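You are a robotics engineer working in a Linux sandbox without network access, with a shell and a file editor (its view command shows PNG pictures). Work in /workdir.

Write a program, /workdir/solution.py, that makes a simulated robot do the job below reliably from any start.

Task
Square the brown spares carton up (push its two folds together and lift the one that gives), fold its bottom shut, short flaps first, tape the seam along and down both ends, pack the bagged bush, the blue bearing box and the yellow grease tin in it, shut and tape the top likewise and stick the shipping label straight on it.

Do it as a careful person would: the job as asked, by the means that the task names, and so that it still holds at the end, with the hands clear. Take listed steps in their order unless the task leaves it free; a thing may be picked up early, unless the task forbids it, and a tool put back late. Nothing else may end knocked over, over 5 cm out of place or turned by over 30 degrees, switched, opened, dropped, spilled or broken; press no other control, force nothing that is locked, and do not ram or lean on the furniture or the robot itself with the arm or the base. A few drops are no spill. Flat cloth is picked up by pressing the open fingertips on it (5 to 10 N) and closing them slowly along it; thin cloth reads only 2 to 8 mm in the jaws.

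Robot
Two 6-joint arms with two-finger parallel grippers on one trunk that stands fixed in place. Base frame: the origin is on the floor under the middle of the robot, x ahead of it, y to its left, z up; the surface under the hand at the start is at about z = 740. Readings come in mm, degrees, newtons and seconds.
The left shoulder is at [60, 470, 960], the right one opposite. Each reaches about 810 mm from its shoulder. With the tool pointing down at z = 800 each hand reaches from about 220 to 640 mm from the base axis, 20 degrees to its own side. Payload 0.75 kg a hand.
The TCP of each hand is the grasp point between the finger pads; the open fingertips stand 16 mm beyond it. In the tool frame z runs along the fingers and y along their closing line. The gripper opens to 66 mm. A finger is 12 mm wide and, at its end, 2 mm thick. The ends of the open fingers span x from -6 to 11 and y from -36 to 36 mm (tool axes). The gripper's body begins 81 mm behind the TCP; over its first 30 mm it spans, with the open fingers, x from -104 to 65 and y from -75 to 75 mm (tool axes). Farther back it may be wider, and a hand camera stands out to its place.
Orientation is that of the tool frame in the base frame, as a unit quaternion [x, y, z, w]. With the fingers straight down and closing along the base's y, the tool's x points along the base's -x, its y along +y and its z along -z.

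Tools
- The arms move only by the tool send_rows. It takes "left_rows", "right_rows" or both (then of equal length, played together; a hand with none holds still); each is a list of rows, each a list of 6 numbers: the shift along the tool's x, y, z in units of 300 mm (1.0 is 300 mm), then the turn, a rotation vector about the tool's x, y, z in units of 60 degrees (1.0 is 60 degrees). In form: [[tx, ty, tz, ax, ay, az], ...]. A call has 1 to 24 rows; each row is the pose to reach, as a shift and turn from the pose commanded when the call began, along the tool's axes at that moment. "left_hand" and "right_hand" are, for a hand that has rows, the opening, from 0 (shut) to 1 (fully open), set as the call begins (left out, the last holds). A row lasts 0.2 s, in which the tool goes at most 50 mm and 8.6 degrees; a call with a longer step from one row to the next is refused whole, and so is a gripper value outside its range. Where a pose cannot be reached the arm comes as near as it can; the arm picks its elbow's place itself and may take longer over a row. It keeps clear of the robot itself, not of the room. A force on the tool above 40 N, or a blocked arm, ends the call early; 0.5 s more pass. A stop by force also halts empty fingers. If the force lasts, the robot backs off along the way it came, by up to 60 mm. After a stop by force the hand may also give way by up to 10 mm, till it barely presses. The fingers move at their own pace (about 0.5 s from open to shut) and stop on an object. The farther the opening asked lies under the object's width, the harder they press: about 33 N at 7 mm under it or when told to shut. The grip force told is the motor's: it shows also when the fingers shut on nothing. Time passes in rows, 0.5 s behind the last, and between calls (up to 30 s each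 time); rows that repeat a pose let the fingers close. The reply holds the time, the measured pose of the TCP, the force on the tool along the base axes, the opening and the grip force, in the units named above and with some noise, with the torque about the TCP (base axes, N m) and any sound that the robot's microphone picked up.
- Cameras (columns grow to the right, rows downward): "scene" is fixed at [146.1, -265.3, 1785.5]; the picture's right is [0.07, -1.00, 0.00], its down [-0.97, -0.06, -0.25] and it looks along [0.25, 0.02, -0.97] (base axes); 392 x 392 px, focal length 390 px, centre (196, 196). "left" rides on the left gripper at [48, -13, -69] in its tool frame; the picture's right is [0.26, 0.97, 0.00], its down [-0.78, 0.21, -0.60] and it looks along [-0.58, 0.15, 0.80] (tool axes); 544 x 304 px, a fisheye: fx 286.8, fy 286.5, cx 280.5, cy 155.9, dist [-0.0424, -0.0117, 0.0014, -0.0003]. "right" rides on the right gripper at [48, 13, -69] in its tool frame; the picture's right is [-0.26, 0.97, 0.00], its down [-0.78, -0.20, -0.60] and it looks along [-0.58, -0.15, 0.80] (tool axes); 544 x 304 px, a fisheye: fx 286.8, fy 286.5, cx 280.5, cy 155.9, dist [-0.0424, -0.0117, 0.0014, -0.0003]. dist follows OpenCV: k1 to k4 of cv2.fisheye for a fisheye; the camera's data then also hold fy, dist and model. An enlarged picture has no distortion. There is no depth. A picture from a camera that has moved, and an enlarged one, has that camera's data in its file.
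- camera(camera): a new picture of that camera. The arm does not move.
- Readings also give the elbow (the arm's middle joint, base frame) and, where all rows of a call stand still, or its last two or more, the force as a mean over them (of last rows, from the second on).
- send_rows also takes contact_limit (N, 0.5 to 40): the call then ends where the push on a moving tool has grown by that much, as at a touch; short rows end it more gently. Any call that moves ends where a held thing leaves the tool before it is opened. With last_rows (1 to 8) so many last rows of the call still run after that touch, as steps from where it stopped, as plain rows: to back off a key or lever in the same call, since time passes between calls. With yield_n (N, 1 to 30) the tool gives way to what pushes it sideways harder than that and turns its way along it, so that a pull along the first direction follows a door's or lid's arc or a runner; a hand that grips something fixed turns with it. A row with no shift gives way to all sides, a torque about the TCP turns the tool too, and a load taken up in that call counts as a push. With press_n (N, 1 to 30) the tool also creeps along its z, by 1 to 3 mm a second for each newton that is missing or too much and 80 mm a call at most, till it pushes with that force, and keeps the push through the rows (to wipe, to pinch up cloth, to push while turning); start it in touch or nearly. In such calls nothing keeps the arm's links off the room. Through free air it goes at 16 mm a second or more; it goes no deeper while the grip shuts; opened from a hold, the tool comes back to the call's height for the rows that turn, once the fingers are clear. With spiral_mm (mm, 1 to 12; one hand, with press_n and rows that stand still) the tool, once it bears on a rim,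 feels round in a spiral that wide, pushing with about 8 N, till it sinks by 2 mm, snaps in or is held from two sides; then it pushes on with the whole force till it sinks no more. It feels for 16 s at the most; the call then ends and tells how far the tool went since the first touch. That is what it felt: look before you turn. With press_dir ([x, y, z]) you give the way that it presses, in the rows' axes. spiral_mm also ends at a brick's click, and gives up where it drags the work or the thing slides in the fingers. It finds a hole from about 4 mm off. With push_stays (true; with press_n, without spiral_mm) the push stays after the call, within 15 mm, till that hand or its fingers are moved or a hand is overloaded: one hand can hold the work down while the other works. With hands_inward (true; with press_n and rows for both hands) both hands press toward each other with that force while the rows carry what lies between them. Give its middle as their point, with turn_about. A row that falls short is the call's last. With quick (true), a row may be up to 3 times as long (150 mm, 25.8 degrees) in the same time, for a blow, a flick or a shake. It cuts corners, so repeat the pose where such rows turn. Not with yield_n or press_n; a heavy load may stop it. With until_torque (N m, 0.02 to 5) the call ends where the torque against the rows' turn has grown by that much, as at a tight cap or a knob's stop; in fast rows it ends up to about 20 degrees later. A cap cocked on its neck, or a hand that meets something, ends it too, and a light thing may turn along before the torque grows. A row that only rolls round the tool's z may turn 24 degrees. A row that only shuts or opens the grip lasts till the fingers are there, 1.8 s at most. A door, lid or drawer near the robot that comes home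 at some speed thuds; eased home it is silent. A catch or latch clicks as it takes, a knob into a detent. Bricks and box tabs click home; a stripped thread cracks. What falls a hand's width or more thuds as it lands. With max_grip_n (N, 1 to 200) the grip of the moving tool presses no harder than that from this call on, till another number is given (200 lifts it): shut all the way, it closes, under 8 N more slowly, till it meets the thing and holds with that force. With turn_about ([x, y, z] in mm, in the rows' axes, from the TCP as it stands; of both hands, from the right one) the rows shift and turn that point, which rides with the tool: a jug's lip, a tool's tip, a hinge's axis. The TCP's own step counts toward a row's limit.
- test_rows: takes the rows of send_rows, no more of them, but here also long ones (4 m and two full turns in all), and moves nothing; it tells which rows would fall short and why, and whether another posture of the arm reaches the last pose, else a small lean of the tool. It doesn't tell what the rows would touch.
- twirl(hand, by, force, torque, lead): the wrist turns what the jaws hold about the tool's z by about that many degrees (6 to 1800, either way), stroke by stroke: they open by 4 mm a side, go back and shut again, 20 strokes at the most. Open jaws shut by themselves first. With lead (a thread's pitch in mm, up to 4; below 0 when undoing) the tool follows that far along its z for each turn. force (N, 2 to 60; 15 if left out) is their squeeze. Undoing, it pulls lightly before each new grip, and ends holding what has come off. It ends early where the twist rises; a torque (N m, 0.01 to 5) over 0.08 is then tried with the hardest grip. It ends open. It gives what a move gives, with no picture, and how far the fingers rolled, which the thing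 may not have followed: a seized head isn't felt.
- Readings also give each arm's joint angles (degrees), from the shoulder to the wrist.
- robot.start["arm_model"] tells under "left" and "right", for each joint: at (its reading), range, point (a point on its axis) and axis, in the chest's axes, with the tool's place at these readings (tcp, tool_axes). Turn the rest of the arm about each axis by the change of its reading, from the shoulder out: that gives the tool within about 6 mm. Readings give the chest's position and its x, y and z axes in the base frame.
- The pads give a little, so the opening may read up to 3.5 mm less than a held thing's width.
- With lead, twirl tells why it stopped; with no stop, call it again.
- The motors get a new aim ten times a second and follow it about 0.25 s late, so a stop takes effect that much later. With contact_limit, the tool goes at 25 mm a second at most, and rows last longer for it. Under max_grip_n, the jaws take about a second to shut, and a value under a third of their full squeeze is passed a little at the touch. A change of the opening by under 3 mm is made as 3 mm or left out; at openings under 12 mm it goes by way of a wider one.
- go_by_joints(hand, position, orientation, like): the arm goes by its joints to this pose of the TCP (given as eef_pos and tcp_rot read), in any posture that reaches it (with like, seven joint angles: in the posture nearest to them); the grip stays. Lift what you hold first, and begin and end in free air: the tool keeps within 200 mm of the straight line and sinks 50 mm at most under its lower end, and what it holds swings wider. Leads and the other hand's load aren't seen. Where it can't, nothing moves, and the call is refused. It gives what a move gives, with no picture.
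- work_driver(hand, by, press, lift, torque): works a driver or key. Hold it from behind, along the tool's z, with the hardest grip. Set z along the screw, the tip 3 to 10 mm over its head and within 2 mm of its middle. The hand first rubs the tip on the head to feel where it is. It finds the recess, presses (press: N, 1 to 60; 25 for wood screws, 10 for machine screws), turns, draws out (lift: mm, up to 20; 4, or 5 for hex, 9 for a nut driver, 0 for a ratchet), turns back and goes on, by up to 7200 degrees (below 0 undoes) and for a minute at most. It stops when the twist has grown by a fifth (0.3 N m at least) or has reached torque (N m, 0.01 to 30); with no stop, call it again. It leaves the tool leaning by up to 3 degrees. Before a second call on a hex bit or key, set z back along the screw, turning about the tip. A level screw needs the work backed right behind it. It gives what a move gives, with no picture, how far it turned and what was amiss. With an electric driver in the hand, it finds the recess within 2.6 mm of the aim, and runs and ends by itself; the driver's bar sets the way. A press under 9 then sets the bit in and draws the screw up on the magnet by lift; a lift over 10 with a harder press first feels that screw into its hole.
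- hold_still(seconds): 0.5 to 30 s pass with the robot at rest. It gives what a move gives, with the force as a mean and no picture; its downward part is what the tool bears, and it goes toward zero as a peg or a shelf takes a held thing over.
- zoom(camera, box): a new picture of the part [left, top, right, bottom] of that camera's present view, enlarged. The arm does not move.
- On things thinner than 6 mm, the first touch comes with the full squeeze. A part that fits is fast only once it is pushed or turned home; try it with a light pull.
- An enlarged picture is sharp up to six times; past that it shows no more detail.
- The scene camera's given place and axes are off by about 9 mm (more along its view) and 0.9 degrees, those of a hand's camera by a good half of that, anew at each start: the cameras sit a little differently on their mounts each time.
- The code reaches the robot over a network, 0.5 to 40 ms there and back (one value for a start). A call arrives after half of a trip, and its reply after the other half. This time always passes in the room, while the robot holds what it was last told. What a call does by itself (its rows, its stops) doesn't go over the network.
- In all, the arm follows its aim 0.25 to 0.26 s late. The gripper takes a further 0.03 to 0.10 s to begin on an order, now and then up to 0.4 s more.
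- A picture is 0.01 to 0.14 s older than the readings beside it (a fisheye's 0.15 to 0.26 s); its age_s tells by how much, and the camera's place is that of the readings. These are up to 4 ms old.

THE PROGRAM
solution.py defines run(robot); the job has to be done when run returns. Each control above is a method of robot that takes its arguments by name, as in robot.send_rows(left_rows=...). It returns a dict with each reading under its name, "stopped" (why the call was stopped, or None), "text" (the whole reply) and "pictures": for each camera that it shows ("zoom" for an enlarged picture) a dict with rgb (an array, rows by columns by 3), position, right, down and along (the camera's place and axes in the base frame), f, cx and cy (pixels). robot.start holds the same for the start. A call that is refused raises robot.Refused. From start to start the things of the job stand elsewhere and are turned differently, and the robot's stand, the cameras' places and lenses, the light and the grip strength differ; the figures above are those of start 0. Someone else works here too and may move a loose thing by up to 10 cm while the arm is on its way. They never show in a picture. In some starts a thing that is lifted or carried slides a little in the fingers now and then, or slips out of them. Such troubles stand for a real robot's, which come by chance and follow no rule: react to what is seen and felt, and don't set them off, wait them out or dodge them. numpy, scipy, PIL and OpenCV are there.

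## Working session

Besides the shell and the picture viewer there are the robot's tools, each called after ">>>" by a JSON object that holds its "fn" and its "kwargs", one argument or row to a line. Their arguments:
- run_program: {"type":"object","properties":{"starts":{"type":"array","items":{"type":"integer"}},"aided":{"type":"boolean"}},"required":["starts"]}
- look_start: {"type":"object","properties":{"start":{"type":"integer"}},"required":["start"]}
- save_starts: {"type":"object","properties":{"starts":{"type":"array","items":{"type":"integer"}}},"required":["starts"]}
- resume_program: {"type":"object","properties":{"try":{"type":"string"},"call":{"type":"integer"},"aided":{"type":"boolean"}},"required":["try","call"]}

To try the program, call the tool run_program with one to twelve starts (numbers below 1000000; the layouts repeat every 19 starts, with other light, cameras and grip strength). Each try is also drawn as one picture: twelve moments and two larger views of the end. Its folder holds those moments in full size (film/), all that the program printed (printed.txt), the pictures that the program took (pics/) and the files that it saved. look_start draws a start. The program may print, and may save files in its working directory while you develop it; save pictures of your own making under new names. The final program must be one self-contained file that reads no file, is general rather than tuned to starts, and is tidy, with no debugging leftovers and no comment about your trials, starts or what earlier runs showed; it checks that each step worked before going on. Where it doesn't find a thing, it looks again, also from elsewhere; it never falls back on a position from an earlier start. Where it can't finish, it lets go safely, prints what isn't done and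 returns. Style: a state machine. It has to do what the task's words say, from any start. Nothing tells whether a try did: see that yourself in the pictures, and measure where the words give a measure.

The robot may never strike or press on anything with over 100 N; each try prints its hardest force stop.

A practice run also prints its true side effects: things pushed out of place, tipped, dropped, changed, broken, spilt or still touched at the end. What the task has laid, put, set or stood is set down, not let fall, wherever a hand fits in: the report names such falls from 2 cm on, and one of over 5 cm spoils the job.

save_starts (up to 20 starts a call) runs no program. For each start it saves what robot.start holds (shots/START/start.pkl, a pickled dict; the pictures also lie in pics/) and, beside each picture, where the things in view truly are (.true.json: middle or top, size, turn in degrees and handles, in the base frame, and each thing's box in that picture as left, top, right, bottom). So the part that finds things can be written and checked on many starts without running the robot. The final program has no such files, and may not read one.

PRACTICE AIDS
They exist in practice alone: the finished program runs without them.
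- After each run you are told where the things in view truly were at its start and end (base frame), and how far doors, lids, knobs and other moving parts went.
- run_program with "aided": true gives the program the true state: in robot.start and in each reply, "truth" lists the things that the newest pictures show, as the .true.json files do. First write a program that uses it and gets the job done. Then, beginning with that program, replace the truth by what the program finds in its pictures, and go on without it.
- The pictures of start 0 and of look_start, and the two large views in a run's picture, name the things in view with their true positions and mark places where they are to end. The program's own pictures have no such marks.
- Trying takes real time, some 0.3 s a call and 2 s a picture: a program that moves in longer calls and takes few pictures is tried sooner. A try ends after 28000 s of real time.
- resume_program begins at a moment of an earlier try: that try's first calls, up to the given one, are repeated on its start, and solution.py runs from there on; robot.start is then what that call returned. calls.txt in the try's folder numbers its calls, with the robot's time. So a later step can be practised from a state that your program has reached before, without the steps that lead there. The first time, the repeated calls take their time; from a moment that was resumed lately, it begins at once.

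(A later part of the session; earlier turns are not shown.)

```bash
cd /workdir; cat dev/p9_job.py
```

```text
# ---------------------------------------------------------------- the job

LOOKOUTS = [V(x, y, TABLE) for x, y in ((350, 170), (380, -620), (520, 120), (330, -60), (500, -380), (300, -780), (300, 300))]
STEEP = [V(0, 0, -1), V(0.15, 0.1, -1)]
FROM_ABOVE = [V(0, 0, -1), V(0.4, 0, -1), V(0.3, 0.5, -1), V(0.3, -0.5, -1)]
STEPS = ['square the carton', 'shut and tape its bottom', *(f'pack the {name}' for name in ITEMS), 'shut and tape its top', 'stick the label on']
TRIES, VISITS = 5, 20  # within a step: the most troubles in a state, and the most times that it is entered


class Job:
    """The state machine: each state looks, acts, checks and returns the next state."""

    def __init__(self, robot):
        self.rig = Rig(robot)
        self.calibrated = False
        self.done, self.visits, self.troubles, self.troubled = set(), Counter(), Counter(), False
        self.table = self.label = self.gun = None
        self.leaflet, self.feeder, self.items = [], [], {}
        self.place, self.angle, self.slide = None, FLAT, None  # the lying carton, and how far it is to slide in the squaring
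        self.stance, self.work = None, None  # the squared carton, and where it should stand
        self.top, self.folds, self.tipped = TALL, np.zeros(4), -90  # the height and the flaps of the end that is next, and its tipping
        self.gun_home, self.gun_goal, self.then = None, None, None  # where the gun lay at first, where it is due, and what follows that
        self.stroke = None  # while the gun is in the hand: where it was taken, its transit and its lean on the last wall
        self.held = None  # hand, name and way back of a thing to pack
        self.moved = None  # the thing that was last taken
        self.label_hold = None
        self.strips = 0

    def finish(self, step):
        self.done.add(step)
        self.visits, self.troubles = Counter(), Counter()

    # ------------------------------------------------------------ what stands where

    @property
    def posture(self):
        return self.top, self.folds, self.tipped

    @property
    def unpacked(self):
        return [name for name in ITEMS if f'pack the {name}' not in self.done]

    def blocks(self, *without):
        """The obstacles on the table besides the carton."""
        things = {name: [item_block(name, pose)] for name, pose in self.items.items() if not in_carton(pose)}
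        things.update(leaflet=self.leaflet, feeder=self.feeder, gun=[] if self.gun is None else gun_blocks(self.gun))
        return [part for name, parts in things.items() if name not in without for part in parts]

    def carton(self):
        if self.stance is not None:
            return [tipped_block(self.stance, *self.posture)]
        return [] if self.place is None else [tube_block(self.place, self.angle)]

    def park(self, hands=HANDS):
        for hand in hands:
            travel(self.rig, hand, parked(self.rig.arm[hand]), self.blocks() + self.carton())

    def views(self, near, size, hands):
        """Pictures of a place and then of the whole table, from ever more standpoints."""
        if near is not None:
            yield self.rig.look(near, size)
        yield self.rig.see('scene')
        for point in [near] * (near is not None) + LOOKOUTS:
            hand = min(hands, key=lambda hand: norm(point - SHOULDER[hand]))
            with suppress(Trouble):
                yield look_from(self.rig, hand, point, FROM_ABOVE, 380, self.blocks() + self.carton())

    def seek(self, what, find, near=None, size=400, hands=HANDS):
        """What find() makes out in the first picture that shows it."""
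        for view in self.views(near, size, hands):
            found = find(view)
            if found is not None:
                return found
        raise Trouble(f'the {what} is not to be seen')

    def locate_flat(self):
        self.park()
        self.place = self.seek('flat carton', flat_carton)
        self.place = self.seek('flat carton', flat_carton, lying(*self.place, FLAT)[:3, 3], 620)

    def locate_tube(self, angles):
        self.park()
        found = self.seek('carton', lambda view: find_tube(view, self.place, angles), lying(*self.place, 60)[:3, 3], 620)
        self.place, self.angle = found[:3], found[3]
        say('TUBE', found); tr(self.rig)  # DEV

    def locate_carton(self, hands=HANDS):
        self.park(hands)
        self.stance, self.tipped = self.seek('carton', lambda view: find_stance(view, self.stance, *self.posture),
                                             self.stance[:3, 3] + Z * self.top * 0.7, 520, hands)
        check_stance(self)  # DEV

    def locate_item(self, name):
        def find(view):
            """A thing that the carton hides in part would seem to stand elsewhere."""
            pose = find_item(view, name, self.table)
            sight = pose is not None and np.linspace(pose[:3, 3], view.pose[:3, 3], 80)
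            return pose if pose is not None and gap(sight[sight[:, 2] > TABLE + 100], self.carton()) > 20 else None

        self.items[name] = self.seek(name, find, self.items[name][:3, 3] if name in self.items else None)
        check_item(self, name)  # DEV

    def locate_label(self):
        rough = self.seek('label', lambda view: find_label(view, level(500, 0, TABLE + FEEDER_HEIGHT), 600, 900))
        self.label = self.seek('label', lambda view: find_label(view, rough, 240, 240), rough[:3, 3], 260)
        self.feeder = feeder_blocks(self.label)

    def locate_gun(self):
        """Find the gun, and look at it from close above until it lies in the picture's middle; twice if it seems to have fallen."""
        point, last = None if self.gun is None else apply(self.gun, GUN_MIDDLE), None
        for attempt in range(5):
            if point is None:
                point = self.seek('tape gun', lambda view: spot_red(view, self.table), hands=['right'])
            view = look_from(self.rig, 'right', point, FROM_ABOVE[attempt % 3:], 350, self.blocks() + self.carton(), WIDE_SIGHT)
            self.gun, aim = find_gun(view, self.table), point
            point = spot_red(view, self.table) if self.gun is None else apply(self.gun, GUN_MIDDLE)
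            if self.gun is not None:
                if norm((point - aim)[:2]) < 60 and (lies_flat(self.gun) or last is not None and abs(last[2, 2] - self.gun[2, 2]) < 0.5):
                    check_gun(self)  # DEV
                    return
                last = self.gun
        raise Trouble('the tape gun is not to be made out')

    # ------------------------------------------------------------ moving things

    def free_spots(self, name, sweep):
        """Places on the table for a thing, clear of the sweep and of all else; first those which both hands reach best."""
        blocks, spots = [TRUNK, *self.blocks(name), *self.carton()], []
        for spot in grid(level(380, 100), 320, 400, 20).reshape(-1, 3):
            room = min(gap(np.r_[spot + 20 * Z, 36][None], blocks), gap(sweep, [item_block(name, shift(*spot))]) - 10)
            if room > 15 and inside(self.table, spot) > 36 and norm(spot - self.items[name][:3, 3]) > 25:
                spots.append((norm(spot[:2] - V(320, 90)) + 4 * max(0, 45 - room), *spot[:2]))
        return [level(x, y, TABLE, 15 + 30 * (rank % 3)) for rank, (_, x, y) in enumerate(sorted(spots))]

    def plan_move(self, hand, name, source, target):
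        stance = self.work if self.stance is None else self.stance
        carton = open_carton(stance, LOW + FLAP - CARD) if in_carton(target) else self.carton()
        return plan_carry(self.rig.arm[hand], name, source, target, self.blocks(name) + carton)

    def walled_in(self, name):
        """Whether the standing carton would leave the hands hardly any room to take the thing."""
        blocks = self.blocks(*ITEMS) + [carton_block(self.work, LOW + FLAP)]
        return all(plan_carry(arm, name, self.items[name], self.items[name], blocks)[0] > 160 for arm in self.rig.arm.values())

    def berth(self, name):
        """The thing's place in the carton; another's, if its own is taken."""
        stance = self.work if self.stance is None else self.stance
        packed = [item_block(*item) for item in self.items.items() if in_carton(item[1])]
        return max((stance @ BERTHS[other] for other in (name, *ITEMS)), key=lambda T: min(gap(T[None, :3, 3] + 10 * Z, packed), 20))

    def close_in(self, hand, name, target):
        """Go and look at a thing from close by, until the hand has a way that puts it right between the jaws; that way and the plan."""
        rig, arm = self.rig, self.rig.arm[hand]
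        for _ in range(3):
            source = self.items[name]
            _, plan = self.plan_move(hand, name, source, target)
            expect(plan, f'the {hand} hand finds no way to move the {name}')
            pick, above = plan[0]
            travel(rig, hand, above, self.blocks() + self.carton())
            rig.grip({hand: 66}, 2)
            seen = find_item(rig.see(hand), name, self.table, source)
            self.items[name] = seen = source if seen is None else seen
            check_item(self, name)  # DEV
            off, across, askew = (seen - source)[:3, 3], (source @ pick)[:3, 1], (name == BOX) * wrap(heading(seen) - heading(source), 90)
            way = item_way(hand, name, shift(*across * (off @ across)) @ source @ turn(z=askew), pick, True)
            if norm(off) < 14 and abs(askew) < 15 and follow(arm, way, above) is not None:
                return way, plan
        raise Trouble(f'the {name} is not where it seems to be')

    def carry(self, hand, name, target):
        way, (_, (put, over)) = self.close_in(hand, name, target)
        self.held, self.moved = (hand, name, way), name
        grasp_item(self.rig, hand, name, way)
        travel(self.rig, hand, over, self.blocks(name) + self.carton())
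        release_item(self.rig, hand, name, item_way(hand, name, target, put, False))
        self.held, self.items[name] = None, target

    def set_aside(self, name, sweep, handy):
        """Move a thing to a free spot; if handy, to one from which it can be packed. Tells whether there was one."""
        source, spots = self.items[name], self.free_spots(name, sweep)
        if handy:
            costs = V(*(self.plan_move('right', name, spot, self.berth(name))[0] + rank for rank, spot in enumerate(spots[:45])))
            spots = [spots[rank] for rank in np.argsort(costs) if costs[rank] < np.inf]
        for spot in spots[:12] if handy else spots[:96:8]:
            cost, hand = min((self.plan_move(hand, name, source, spot)[0], hand) for hand in HANDS)
            if cost < np.inf:
                say('ASIDE', name, hand, source[:2, 3], spot[:2, 3], handy)  # DEV
                self.carry(hand, name, spot)
                return True
        return False

    def set_upright(self):
        """Stand the carton upright where it should stand. If the hands cannot turn it over on the way, only carry it there."""
        for angle in (180, 0) if self.tipped == -180 else (-self.tipped,):
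            plan = plan_turn(self.rig, self.stance, self.work, self.posture, angle, self.blocks())
            if all(q is not None for _, _, q in plan.values()):
                turn_carton(self.rig, self.stance, self.work, plan, self.blocks() + self.carton())
                self.stance, self.tipped = self.work, self.tipped + angle
                return
        raise Trouble('the arms find no clear way to turn the carton')

    def astray(self, strict=False):
        """Look at the carton, and set it back if it has wandered or tipped; tells whether it had. After a trouble, less will do."""
        self.locate_carton()
        off, (far, askew), self.troubled = local(self.work, self.stance), (12, 4) if strict or self.troubled else (45, 15), False
        if not self.tipped and norm(off[:2]) < far and abs(off[5] - 2) < askew:
            return False
        say('ASTRAY', off, self.tipped)  # DEV
        self.set_upright()
        return True

    def plan_taping(self, gun, stance, spare=6):
        return lies_flat(gun) and plan_gun(self.rig.arm['right'], gun, stance, self.top, self.blocks('gun', *ITEMS), spare)

    def move_gun(self, goal):
        """Bring the gun to the goal, or a step nearer to lying flat there."""
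        say('NUDGE', self.gun[:2, 3], round(heading(self.gun)), self.gun[2, :3], '->', goal[:2, 3], round(heading(goal)))  # DEV
        blocks, self.gun_goal = self.blocks('gun') + self.carton(), goal
        if abs(self.gun[2, 2]) < 0.5:
            tip_gun(self.rig, self.gun, self.table, blocks)
        else:
            (shift_gun if lies_flat(self.gun) else swing_gun)(self.rig, self.gun, goal, blocks)
            self.gun = goal

    def lay_gun_back(self):
        rig, (place, way, _) = self.rig, self.stroke
        nearest = int(np.argmin([norm(local(rig.aim('right'), T)) for T in way]))
        rig.move({'right': way[nearest::-1]}, step=25, swing=5.5, push={'right': gun_push(place, GRIP)})
        release_gun(rig, place)
        self.gun, self.gun_goal, self.stroke = place, None, None

    def set_gun_handy(self, stance, sweep, then):
        places = handy_gun_places(self.gun, self.table, self.blocks('gun') + self.carton(), sweep)
        goal = next((T for T in places[:6] if self.plan_taping(T, stance)), None)
        expect(goal is not None, 'there is no way to lead the tape gun over the carton')
        self.move_gun(goal)
        return self.lay_gun(goal, then)

    def lay_gun(self, goal, then):
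        self.gun_goal, self.then = goal, then
        return self.place_gun

    # ------------------------------------------------------------ states: getting ready

    def survey(self):
        self.park()
        views = [self.rig.see(camera) for camera in ('scene', *HANDS)]
        self.table = find_table(views)
        self.locate_label()
        self.leaflet = leaflet_blocks(find_leaflet(views[0], self.label))
        self.locate_flat()
        if not self.calibrated:
            return self.calibrate
        self.gun = find_gun(views[2], self.table)
        self.locate_gun()
        self.gun_home = self.gun
        for name in ITEMS:
            self.locate_item(name)
        return self.make_room

    def calibrate(self):
        calibrate(self.rig, self.place, self.blocks())
        self.calibrated = True
        return self.survey

    def make_room(self):
        """Move the gun, the things to pack and the flat carton until there is room to open the carton."""
        self.locate_flat()
        self.work = plan_stance(self.rig, self.table, self.blocks(*ITEMS))
        loose = [(50, gun_blocks(self.gun))] + [(12, [item_block(*item)]) for item in self.items.items()]
        goal, self.slide = plan_squaring(self.rig, self.place, self.table, self.blocks('gun', *ITEMS), loose)
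        sweep = np.vstack([squaring_sweep(goal, self.slide), drag_sweep(self.place, goal), work_room(self.work)])
        if gap(squaring_sweep(goal, self.slide), gun_blocks(self.gun)) < ELBOW_ROOM or not self.plan_taping(self.gun, self.work):
< truncated lines 276-281 >
...            self.locate_item(name)
                if self.set_aside(name, sweep, True) or self.set_aside(name, sweep, False):
                    return self.make_room
                expect(not in_the_way, f'the {name} cannot be moved')
        if np.array_equal(goal, self.place):
            return self.square
        before, goal = self.place, drag_flat(self.rig, self.place, goal, self.blocks())
        self.locate_flat()
        expect(norm(self.place - goal) < max(norm(before - goal) - 2, 8), 'the flat carton does not follow the hand')
        return self.make_room

    # ------------------------------------------------------------ states: the carton

    def square(self):
        slide, self.slide = self.slide, None
        if slide is None:
            self.locate_tube((FLAT, 45, 85))
            if self.angle < 15:
                self.angle = FLAT
            slide = next((s for s in (0, 45, 90, 135) if gap(squaring_sweep(self.place, s), self.blocks()) > 6), 0)
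        if self.angle < 72:
            self.place, self.angle = square_carton(self.rig, self.place, self.angle, slide, self.blocks()), 85
            self.locate_tube((85, 50))
        expect(72 < self.angle < 108, 'the carton springs back from square')
        self.stance = level(*lying(*self.place, self.angle)[:2, 3], TABLE, self.place[2])
        self.finish('square the carton')
        return self.stand_up

    def stand_up(self):
        """Stand the carton on its top flaps."""
        self.set_upright()
        return self.fold_shorts

    def fold_shorts(self):
        if self.astray():
            return self.fold_shorts
        fold_short_flaps(self.rig, self.stance, self.top, self.blocks())
        self.folds = V(42, 0, 42, 0)
        return self.crease_shorts

    def crease_shorts(self):
        for flap, side in ((0, 1), (2, -1)):
            if self.folds[flap] < 90:
                if self.astray():
                    return self.crease_shorts
                crease_short_flap(self.rig, self.stance, self.top, side, self.blocks())
                self.folds[flap] = 95
        return self.ready_gun

    def ready_gun(self):
        """Before the left hand is tied up, see that carton and gun lie so that the right hand can tape."""
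        if self.astray():
            return self.ready_gun
        self.locate_gun()
        if self.plan_taping(self.gun, self.stance):
            return self.fold_longs
        return self.ready_gun if self.astray(strict=True) else self.set_gun_handy(self.stance, work_room(self.stance), self.ready_gun)

    def fold_longs(self):
        self.locate_carton()
        fold_long_flaps(self.rig, self.stance, self.top, self.blocks())
        self.folds[:] = 90
        return self.take_gun

    # ------------------------------------------------------------ states: the tape

    def take_gun(self):
        """The left hand holds the flaps down meanwhile."""
        rig = self.rig
        self.locate_carton(['right'])
        expect(abs(local(self.stance, rig.pose('left'))[0]) < 24, 'the left hand does not hold both flaps')
        self.locate_gun()
        plan = self.plan_taping(self.gun, self.stance, 0)
        expect(plan, 'the tape gun does not lie handy')
        lean, via, above = plan
        travel(rig, 'right', above, self.blocks() + self.carton())
        way, self.gun_goal = gun_transit(self.gun, stroke_way(self.stance, self.top, lean)[0], *via), self.gun
        grasp_gun(rig, self.gun)
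        self.stroke, self.gun = (self.gun, way, lean), None
        rig.move({'right': way}, step=25, swing=5.5, push={'right': gun_push(way[-1] @ inv(GRIP), GRIP)})
        return self.tape

    def tape(self):
        """See how the gun sits in the jaws; tape if it sits well, else take it anew."""
        rig = self.rig
        rig.stay(['right'], 1)
        expect(rig.width('right') > 10, 'the tape gun has slipped out of the jaws')
        seen = gun_in_hand(rig.see('right'), rig.pose('right'), GRIP)
        if seen is not None: say('   gun in hand: roller', apply(GRIP @ inv(seen), ROLLER) - ROLLER, local(GRIP, seen)); inhand(rig, seen)  # DEV
        if seen is None or norm(local(GRIP, seen)[:3]) > 12 or not HANDLE[0] < rig.width('right') < HANDLE[1]:
            print('tape: the tape gun has slid in the jaws')
            say('SLID')  # DEV
            self.lay_gun_back()
            return self.take_gun
        Stroke(rig, self.stance, self.top, seen).run(self.stroke[2])
        after = gun_in_hand(rig.see('right'), rig.pose('right'), seen); say('   gun after', after is not None and local(seen, after))  # DEV
        return self.return_gun

    def return_gun(self):
        self.lay_gun_back()
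        self.let_go('left')
        return self.check_tape

    def place_gun(self):
        """See that the gun lies flat at its goal, wherever it lies or has fallen; then go on."""
        if self.stance is not None:
            self.locate_carton()
        self.locate_gun()
        off = local(self.gun_goal, self.gun)
        if norm(off[:2]) > 25 or norm(off[3:]) > 12:
            self.move_gun(self.gun_goal)
            return self.place_gun
        self.gun_goal = None
        return self.then

    def check_tape(self):
        if self.astray():
            return self.check_tape
        seam = self.stance[:3, 3] + Z * self.top
        view = self.rig.look(seam, 330)
        if unit(view.pose[:3, 3] - seam)[2] < cos(35):
            view = look_from(self.rig, 'right', seam, FROM_ABOVE, 330, self.blocks() + self.carton())
        keep(view, 'seam%d' % self.rig.robot.n)  # DEV
        shares = [taped(view, self.stance @ shift(z=self.top) @ turn(z=90), 2 * END - 12)]
        for hand, side in SIDE.items():
            wall = self.stance @ facing((0, side * END, self.top - 25), side * Y, X)
            directions = [self.stance[:3, :3] @ V(x, -side, -0.7) for x in (0, 0.35, -0.35, 0.7)]
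            view = look_from(self.rig, hand, wall[:3, 3], directions, 230, self.blocks() + self.carton())
            keep(view, 'wall%d' % self.rig.robot.n)  # DEV
            shares.append(taped(view, wall, 40))
        say('TAPE', V(*shares) * 100)  # DEV
        self.strips += 1
        if shares[0] > 0.85 and min(shares) > 0.6:
            self.finish('shut and tape its ' + ('bottom' if self.top == TALL else 'top'))
        else:
            print('check_tape: the tape does not cover the seam and both ends')
            if self.strips < 3:
                return self.ready_gun
            if shares[0] < 0.5:
                return None
        self.strips = 0
        return self.turn_over if self.top == TALL else self.lay_gun(self.gun_home, self.take_label)

    def turn_over(self):
        self.top, self.folds, self.tipped = LOW, np.zeros(4), -180
        self.set_upright()
        return self.pack

    # ------------------------------------------------------------ states: the contents

    def pack(self):
        """Pack the next thing, or first bring it within the right hand's reach."""
        if self.astray():
            return self.pack
        for name in self.unpacked:
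            self.locate_item(name)
        for name in self.unpacked:
            if self.plan_move('right', name, self.items[name], self.berth(name))[1]:
                self.carry('right', name, self.berth(name))
                return self.check_packed
            if self.set_aside(name, work_room(self.stance), True):
                return self.pack
        expect(not self.unpacked, 'the hands find no way to pack the rest')
        return self.fold_shorts

    def check_packed(self):
        """Look down into the carton. A thing that was set down in there and is nowhere else, lies hidden."""
        name = self.moved
        if name not in self.unpacked:
            return self.pack
        view = look_from(self.rig, 'right', self.stance[:3, 3] + 20 * Z, STEEP, 360, self.blocks() + self.carton())
        found = find_packed(view, name, self.stance)
        say('   PACKED', name, found is not None)  # DEV
        if found is not None:
            self.items[name] = found
            check_item(self, name)  # DEV
        elif in_carton(self.items[name]):
            self.park()
            with suppress(Trouble):
                self.locate_item(name)
        if in_carton(self.items[name]):
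            self.finish(f'pack the {name}')
        return self.pack

    # ------------------------------------------------------------ states: the label

    def take_label(self):
        rig = self.rig
        if self.astray():
            return self.take_label
        self.locate_label()
        blocks = self.blocks() + self.carton()
        with suppress(Trouble):
            seen = find_label(look_from(rig, 'left', self.label[:3, 3], FROM_ABOVE, 230, blocks), self.label, 200, 160)
            check_label(self, self.label); seen is None or check_label(self, seen)  # DEV
            self.label = self.label if seen is None else seen
        cost, (flip, aside, pitch, across), q = plan_label(rig.arm['left'], self.label, self.stance, self.blocks('feeder'))
        say('LABEL plan', round(min(cost, 999)), flip, aside, pitch, across)  # DEV
        expect(q is not None, 'the left arm finds no clear way to the label')
        self.label_hold = flip, aside, across
        travel(rig, 'left', q, blocks)
        peel_label(rig, peeling_way(self.label, flip, aside, pitch))
        rig.move({'left': laying_way(label_spot(self.stance, across), flip, aside)[0]}, step=25)
        return self.stick_label

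    def stick_label(self):
        """See how the label hangs in the jaws; the left hand lays it on, the right one presses it down."""
        rig, (*hold, across) = self.rig, self.label_hold
        spot = label_spot(self.stance, across)
        rig.settle(['left'])
        hanging = hanging_label(spot)
        seen = find_label(rig.look(hanging[:3, 3], 300), hanging, 220, 180, 18)
        check_label(self, hanging); say('   hangs', seen is not None and local(hanging, seen))  # DEV
        if seen is None and find_label(rig.look(self.label[:3, 3], 260), self.label, 200, 160) is not None:
            print('stick_label: the label is still on its feeder')
            self.let_go('left')
            return self.take_label
        _, y, _, _, _, yaw = np.zeros(6) if seen is None else local(hanging, seen)
        way = laying_way(spot @ inv(level(0, y * (abs(y) > 8), 0, yaw * (abs(yaw) > 4.5))), *hold)

        def make(*dabbing):
            return [dab_at(spot, x, z, *dabbing) for x, z in ((130, 90), (40, 30), (40, 0), (-50, 0))]

        dabbing, q = choose(rig.arm['right'], make, itertools.product((15, 30), (1, -1)), self.blocks(), 50)
        travel(rig, 'right', q, self.blocks() + self.carton())
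        rig.grip({'right': 50}, 2)
        rig.move({'left': way[1:4]}, step=7)
        for x in (40, 15):
            dab(rig, spot, x, *dabbing)
        rig.move({'left': way[4]}, step=2, grip={'left': 14})
        rig.move({'left': way[5]}, step=5)
        rig.move({'left': way[6]}, step=20)
        for x in (-8, -30, -50):
            dab(rig, spot, x, *dabbing)
        rig.move({'right': shift(z=20) @ rig.aim('right')}, step=8, push={'right': NO_PUSH})
        withdraw(rig, 'right')
        return self.check_label

    def check_label(self):
        self.locate_carton()
        lid = self.stance @ shift(z=self.top)
        label = self.seek('label', lambda view: find_label(view, lid @ turn(z=90), 280, 210), lid[:3, 3], 330)
        off = local(lid, label)
        say('LABEL', off); pic(self.rig, 'end', lid[:3, 3], 330); check_label(self, lid)  # DEV
        expect(abs(wrap(off[5], 90)) < 6, 'the label is askew')
        self.park()
        self.finish('stick the label on')
        return None

    # ------------------------------------------------------------ troubles

    def lift_out(self, hand):
        """Raise a hand that is in the carton straight out of it."""
        here = self.rig.aim(hand)
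        if self.stance is not None and gap(hand_hull(here)[-2:, :3], self.carton()) < -8:
            with suppress(Trouble):
                self.rig.move({hand: shift(z=TABLE + self.top + FLAP + 10 - here[2, 3]) @ here}, step=20)

    def let_go(self, hand):
        """Take a hand off whatever it presses or holds."""
        rig, arm = self.rig, self.rig.arm[hand]
        if arm.push.any():
            with suppress(Trouble):
                rig.move({hand: shift(z=-20 * np.sign(arm.push[2])) @ arm.aim}, step=10, push={hand: NO_PUSH})
        if rig.reading[hand + '_grasp_force'] > 5:
            with suppress(Trouble):
                rig.grip({hand: rig.width(hand) + 12})
        arm.load = NO_LOAD
        self.lift_out(hand)
        if arm.pose[2, 3] < TABLE + 300:
            withdraw(rig, hand)

    def put_down(self):
        """Lay what a hand still carries back where it was taken."""
        rig = self.rig
        if self.stroke and rig.width('right') > 10:
            rig.move({'right': shift(z=40) @ rig.aim('right')}, step=15, push={'right': gun_push(rig.aim('right') @ inv(GRIP), GRIP)})
            self.lay_gun_back()
        if self.held and rig.width(self.held[0]) > 25 and len(rig.arm[self.held[0]].load):
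            hand, name, way = self.held
            self.lift_out(hand)
            withdraw(rig, hand, 100)
            travel(rig, hand, choose(rig.arm[hand], lambda: way, [()], [])[1], self.blocks(name) + self.carton())
            release_item(rig, hand, name, way)

    def recover(self, state, trouble):
        """Let go safely after a trouble; returns the state to go on from, or None."""
        print(f'{state.__name__}: {trouble}')
        self.troubles[state.__name__] += 1
        self.troubled = True
        with suppress(Trouble):
            self.put_down()
        self.stroke = self.held = None
        for hand in HANDS[::-1]:
            self.let_go(hand)
            with suppress(Trouble):
                self.park([hand])
        if self.troubles[state.__name__] >= TRIES:
            self.gun_goal = None
            return self.then if state == self.place_gun else None
        then = {self.stand_up: self.fold_shorts, self.fold_longs: self.ready_gun, self.take_gun: self.ready_gun, self.tape: self.check_tape,
                self.return_gun: self.check_tape, self.turn_over: self.pack, self.pack: self.check_packed,
                self.stick_label: self.check_label}.get(state, state)
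        return then if self.gun_goal is None or state == self.place_gun else self.lay_gun(self.gun_goal, then)


def run(robot):
    job = Job(robot)
    state = job.survey
    while state and job.visits[state.__name__] < VISITS:
        job.visits[state.__name__] += 1
        try:
            state = state()
        except Trouble as trouble:
            state = job.recover(state, trouble)
    left = [step for step in STEPS if step not in job.done]
    print('Not done: ' + '; '.join(left) if left else 'Done.')
```

```bash
cd /workdir; cat dev/p6_find.py
```

```text
# ---------------------------------------------------------------- finding things
# A stance is a pose on the table under the standing carton's middle: x across the seam, y along it to the left.
# The pose of a thing to pack lies under its middle, the label's in its middle with x away from the robot.
# The gun's lies in its roll's middle: x runs to the roller's end, z is up while it lies on the table.

BOX, TIN, BUSH = 'blue bearing box', 'yellow grease tin', 'bagged bush'
ITEMS = {BUSH: (42, 40), BOX: (52, 22), TIN: (50, 30)}  # width, height
FLOOR = 2 * CARD
# their places in the carton: clear of the short flaps' sweep, and turned so that the hand has the most room between the walls
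BERTHS = {BUSH: level(-28, 31, FLOOR, 127.5), BOX: level(30, 0, FLOOR, 315), TIN: level(-28, -36, FLOOR, 232.5)}
LABEL, FEEDER_HEIGHT = V(114, 76), 75.0
GUN_LEVEL, GUN_MIDDLE = TABLE + 29, V(-30, -10, 0)
GUN_HUB, GUN_ROLL = drum_faces(35.8, 23.4, 24.2), drum_faces(53.1, -24, 24.6)
# the handle and the hub's face, as seen from above and from below
GUN_RED = {above: np.vstack([hub, box_faces((-189, -37.5, -14), (-61.3, -16.5, 13.5))]) for above, hub in ((True, GUN_HUB), (False, -GUN_HUB))}
GUN_HANDLE = V(-125, -27, 0)
# how the gun may lie: as it should, on its back, and on either edge
GUN_RESTS = [shift(z=z) @ turn(y=-pitch) @ turn(x=roll) for z, pitch, roll in ((29, 0, 0), (29.4, 3.8, 180), (53, 21.2, -90), (59.4, 6.7, 90))]
ROOM = shift(450, -250, 0), 760, 1400  # where the table may be: middle, length, width


def share_in(values, inner, outer, step):
    """For each place of a grid, the mean of the values in a ring round it."""
    reach = int(outer / step)
    distance = np.hypot(*np.mgrid[-reach:reach + 1, -reach:reach + 1]) * step
    ring = (distance >= inner) & (distance <= outer)
    return cv2.filter2D(values, -1, ring / ring.sum(), borderType=cv2.BORDER_CONSTANT)


def find_table(views):
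    """The table's outline, from the mat that these pictures show."""
    points = grid(shift(z=TABLE) @ ROOM[0], *ROOM[1:], 8)
    mat = opened(np.any([view.at(points, 'mat') > 0.5 for view in views], axis=0))
    mat &= patches(grown(mat, 7))[0]
    return cv2.convexHull(points[mat][:, :2].astype(np.float32))[:, 0].astype(float)


def inside(outline, points):
    """How far each point lies inside a convex outline."""
    along = np.roll(outline, -1, 0) - outline
    inward = np.c_[-along[:, 1], along[:, 0]] / norm(along, axis=1, keepdims=True)
    return (np.asarray(points)[..., :2] @ inward.T - (outline * inward).sum(1)).min(-1)


def find_leaflet(view, label):
    """The foot of the white leaflet behind the carton, as points from right to left."""
    points = grid(level(700, -300), 440, 800, 5)
    white = opened(view.at(points, 'white', 'pale') > 0.5, 5) & (norm(view.project(points) - view.project(label[:3, 3]), axis=2) > 36)
    large = np.any([part for part in patches(white) if part.sum() > 500] + [white & False], axis=0)
    strips = [points[large & (np.abs(points[..., 1] - y) < 30)] for y in range(-660, 60, 60)]
    return [V(strip[:, 0].min(), y) for strip, y in zip(strips, range(-660, 60, 60)) if len(strip)]


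def leaflet_blocks(foot):
    """The leaflet that leans back from this foot line, as an obstacle."""
    if len(foot) < 2:
        return []
    foot = np.array(foot)
    front = foot[foot[:, 0] < foot[:, 0].min() + 45]
    yaw = np.clip(-bearing([1, np.polyfit(front[:, 1], front[:, 0], 1)[0]]), -15, 15) if len(front) > 3 else 0
    frame = level(front[:, 0].mean(), front[:, 1].mean(), TABLE, yaw)
    return [block(frame @ turn(y=20) @ shift(40, 0, 140), 100, max(np.ptp(front[:, 1]) + 100, 520), 300)]


def spot_item(view, name, points, allowed):
    """The place in a grid (3 mm apart) that looks most like the thing; None if none does."""
    def share(inner, outer, *colours):
        return share_in(view.at(points, *colours), inner, outer, 3)

    sight = points.mean((0, 1)) - view.pose[:3, 3]
    radius, slant = ITEMS[name][0] / 2, min(ITEMS[name][1] / 2 * norm(sight[:2]) / abs(sight[2]), 30)
    ring = radius + 9 + 0.7 * slant, radius + 20 + 0.7 * slant
    if name == BUSH:
        like = (share(0, radius, 'pale') > 0.3) & (share(0, 45, 'blue', 'yellow') < 0.02) & (share(*ring, 'pale') < 0.2)
    else:
        like = share(0, radius, 'blue' if name == BOX else 'yellow') > 0.15
    score = share(0, radius, 'bright', 'blue') * (like & allowed & (share(*ring, 'mat') > (0.5 if name == BUSH else 0.25)))
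    best = points.reshape(-1, 3)[score.argmax()]
    near = (score > score.max() - 0.1) & (norm(points - best, axis=2) < radius + 2 * slant)
    return points[near].mean(0) if score.max() > 0.45 else None


def find_item(view, name, table, near=None):
    width, height = ITEMS[name]
    area = (shift(z=TABLE) @ ROOM[0], *ROOM[1:]) if near is None else (level(*near[:2, 3]), 330, 330)
    points = grid(shift(z=height / 2) @ area[0], *area[1:], 3)
    spot = spot_item(view, name, points, inside(table, points) > 15)
    if spot is None:
        return None
    half, rays = width / 2, view.outline(['bright', 'blue'], ['mat'], 3000)
    towards = apply(inv(view.pose), spot)
    rays = rays[norm(np.cross(rays, towards), axis=1) < half + 22][:150]
    shape = box_faces((-half, -half, 0), (half, half, height)) if name == BOX else drum_faces(half, 0, height)
    if len(rays) < 20:
        return level(*spot[:2])
    fits = []
    for yaw in (0, 30, 60) if name == BOX else (0,):
        change, _, share = robust_fit(lambda v: view.misses(rays, level(*spot[:2] + v[:2], TABLE, yaw + v[2]), shape) - v[3],
                                      (6, 6, 20 if name == BOX else 0.01, 1))
        fits.append((share, level(*spot[:2] + change[:2], TABLE, yaw + change[2])))
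    share, pose = max(fits, key=lambda fit: fit[0])
    return pose if share > 0.35 else level(*spot[:2])


def find_packed(view, name, stance):
    """The thing's pose in the open carton; None if it is not seen there."""
    points = grid(stance @ shift(z=FLOOR + 0.75 * ITEMS[name][1]), WIDTH, LENGTH, 3)
    own, blue = (share_in(view.at(points, colour), 0, 21, 3) for colour in ({BUSH: 'pale', BOX: 'blue', TIN: 'yellow'}[name], 'blue'))
    score = own * (blue < 0.01) - 0.3 if name == BUSH else own
    best = points.reshape(-1, 3)[score.argmax()]
    spot = points[(score > score.max() - 0.1) & (norm(points - best, axis=2) < 30)].mean(0)
    return level(*spot[:2], TABLE + FLOOR, heading(stance @ BERTHS[name])) if score.max() > 0.2 else None


def spot_red(view, table):
    """The middle of what is red on the table, as the tape gun is; None if nothing is."""
    points = grid(shift(z=GUN_LEVEL + 15) @ ROOM[0], *ROOM[1:], 6)
    parts = [points[part] for part in patches(opened((view.at(points, 'red') > 0.5) & (inside(table, points) > 0), 2)) if part.sum() > 20]
    return np.vstack([part for part in parts if norm(part.mean(0) - parts[0].mean(0)) < 200]).mean(0) if parts else None


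def lies_flat(gun):
    return gun[2, 2] > 0.9


def find_gun(view, table):
    """The gun's pose, in the rest that fits its colours and their outlines best; None if none fits."""
    marks = V(*[GUN_HANDLE + x * X for x in range(-56, 57, 16)], *[V(cos(a), sin(a), 0) * 44 for a in range(30, 151, 30)])
    red, roll = view.outline(['red'], ['mat', 'tape', 'yellow'], 200), view.outline(['tape'], ['mat'], 50)

    def misses(pose):
        return np.r_[view.misses(red, pose, GUN_RED[apply(inv(pose), view.pose[:3, 3])[2] > 0]), view.misses(roll, pose, GUN_ROLL)]

    best = 1.35, None
    for rest in GUN_RESTS:
        handle = apply(rest, GUN_HANDLE)
        seat, spots = shift(*-handle[:2]) @ rest, grid(shift(z=TABLE) @ ROOM[0], *ROOM[1:], 6).reshape(-1, 3)
        spots = spots[(view.at(spots + handle[2] * Z, 'red') > 0.5) & (inside(table, spots) > -120)]
        if len(spots) > 10:
            points = spots[:, None, None] + V(*(apply(turn(z=yaw) @ seat, marks) for yaw in range(0, 360, 5)))
            score = np.dstack([view.at(points[:, :, :8], 'red'), view.at(points[:, :, 8:], 'tape', 'yellow', 'red')]).mean(2)
            spot, yaw = np.unravel_index(score.argmax(), score.shape)
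            start = level(*spots[spot], 5 * yaw)
            change, _, share = robust_fit(lambda v: misses(start @ level(*v[:2], 0, v[2]) @ seat) - v[3], (10, 10, 6, 0.7))
            say('      rest %.2f %.2f' % (score.max(), share))  # DEV
            merit = score.max() + share + 0.1 * lies_flat(rest)
            if merit > best[0]:
                best = merit, start @ level(*change[:2], 0, change[2]) @ seat
    return best[1]


def gun_in_hand(view, tool, grip):
    """The hand's pose on the gun, from the hub and the roll that its camera shows; None if they are not near."""
    parts = []
    for rays, shape in ((view.outline(['red'], most=3000), GUN_HUB), (view.outline(['tape', 'card'], ['mat', 'pale'], 3000), GUN_ROLL)):
        parts.append((rays[np.abs(view.misses(rays, tool @ inv(grip), shape)) < 50][:100], shape))
    if len(parts[0][0]) < 50:
        return None
    change, _, share = robust_fit(lambda v: np.concatenate([view.misses(rays, tool @ small(v) @ inv(grip), shape) for rays, shape in parts]),
                                  (4, 1.5, 3, 1, 8, 1.5), 30)
    return grip @ inv(small(change)) if share > 0.4 else None


def find_label(view, frame, length, width, slack=6):
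    """The label, where it lies in the xy plane of the frame; its size may seem off by the slack."""
    for step in (3, 1):
        points = grid(np.eye(4), length, width, step)
        white = ndimage.binary_fill_holes(grown(view.at(apply(frame, points), 'white') > 0.4, 3))
        parts = [part for part in patches(opened(white, 24 // step))
                 if np.abs(np.sort(rectangle(points[part])[1])[::-1] - 2 * step - LABEL).max() < slack + 3 * step]
        if not parts:
            return None
        middle, size, yaw = rectangle(points[parts[0]])
        if step == 1:  # the line between its long edges tells its turn best
            spine = V(*(row[on][[0, -1]].mean(0) for row, on in zip(points, parts[0]) if on.any()))[18:-18]
            middle[1], yaw = spine[:, 1].mean(), bearing([1, np.polyfit(spine[:, 0], spine[:, 1], 1)[0]])
        frame, length, width = frame @ level(*middle, 0, wrap(yaw + 90 * (size[0] < size[1]), 180)), 170, 120
    return frame


def find_tube(view, place, angles):
    """x, y, yaw and corner angle of the carton that lies near this place; None if it is not seen."""
    rays, fits = view.card_outline(), []
    for angle in angles:
        guess = V(*place[:3], angle)
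        change, _, share = robust_fit(lambda v: view.misses(rays, lying(*guess + v), panels(angle + v[3])), (25, 25, 6, 15), 30)
        fits.append((share, guess + change))
    share, found = max(fits, key=lambda fit: fit[0])
    return found if share > 0.55 and len(rays) > 100 else None


def extents(top, folds, tipped):
    """How far the carton reaches from its walls' middle toward the robot, away from it, down and up, if it is tipped so about its length."""
    below, above = top - SHUT_END, OPEN_END if min(folds) < 80 else SHUT_END
    return {0: (BACK, BACK, below, above), -90: (above, below, BACK, BACK), 90: (below, above, BACK, BACK), -180: (BACK, BACK, above, below)}[tipped]


def find_stance(view, guess, top, folds, tipped):
    """The stance of the carton that is expected near the guess in this posture, and how far it is tipped; None if it is not seen."""
    lower = OPEN if top == TALL else (90,) * 4
    rays, loose = view.card_outline(), np.where(np.less(folds, 45), 6, 0.01)

    def fit(start, tipping):
        seat = shift(z=extents(top, folds, tipping)[2]) @ turn(y=tipping) @ turn(z=90)
        change, _, share = robust_fit(lambda v: view.misses(rays, start @ level(*v[:2], 0, v[2]) @ seat, panels(90 + v[3], folds + v[4:], lower)),
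                                      (25, 25, 10, 3, *loose), 30)
        return share - 0.07 * (tipping != tipped), start @ level(*change[:2], 0, change[2]), tipping

    if len(rays) < 100:
        return None
    fits = [fit(guess, tipped)]
    if fits[0][0] < 0.7:
        fits += [fit(guess @ level(70 * cos(a), 70 * sin(a), 0, yaw), tipped) for a in range(0, 360, 60) for yaw in (-15, 15)]
    if fits[0][0] < 0.92:
        postures = {0, -90} if extents(top, folds, 0)[2] == extents(top, folds, 0)[3] else {0, -90, -180, 90}
        fits += [fit(guess @ shift(x), other) for other in postures - {tipped} for x in (0, -50, 50)]
    share, stance, tipping = max(fits, key=lambda entry: entry[0])
    say('   STANCE', stance[:2, 3], round(heading(stance), 1), 'share %.2f' % share, len(rays), 'TIPPED %d' % tipping if tipping else '')  # DEV
    return (stance, tipping) if share > (0.5 if tipping == tipped else 0.65) else None


def taped(view, frame, length):
    """The share of a line along the frame's x axis that is yellower than the card beside it."""
    yellow = view.sample(np.log(view.image[..., 0] / view.image[..., 2]), grid(frame, length, 120, 4))
    return np.mean(np.median(yellow[:, 12:19], axis=1) - np.median(np.c_[yellow[:, :5], yellow[:, -5:]], axis=1) > 0.17)
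```

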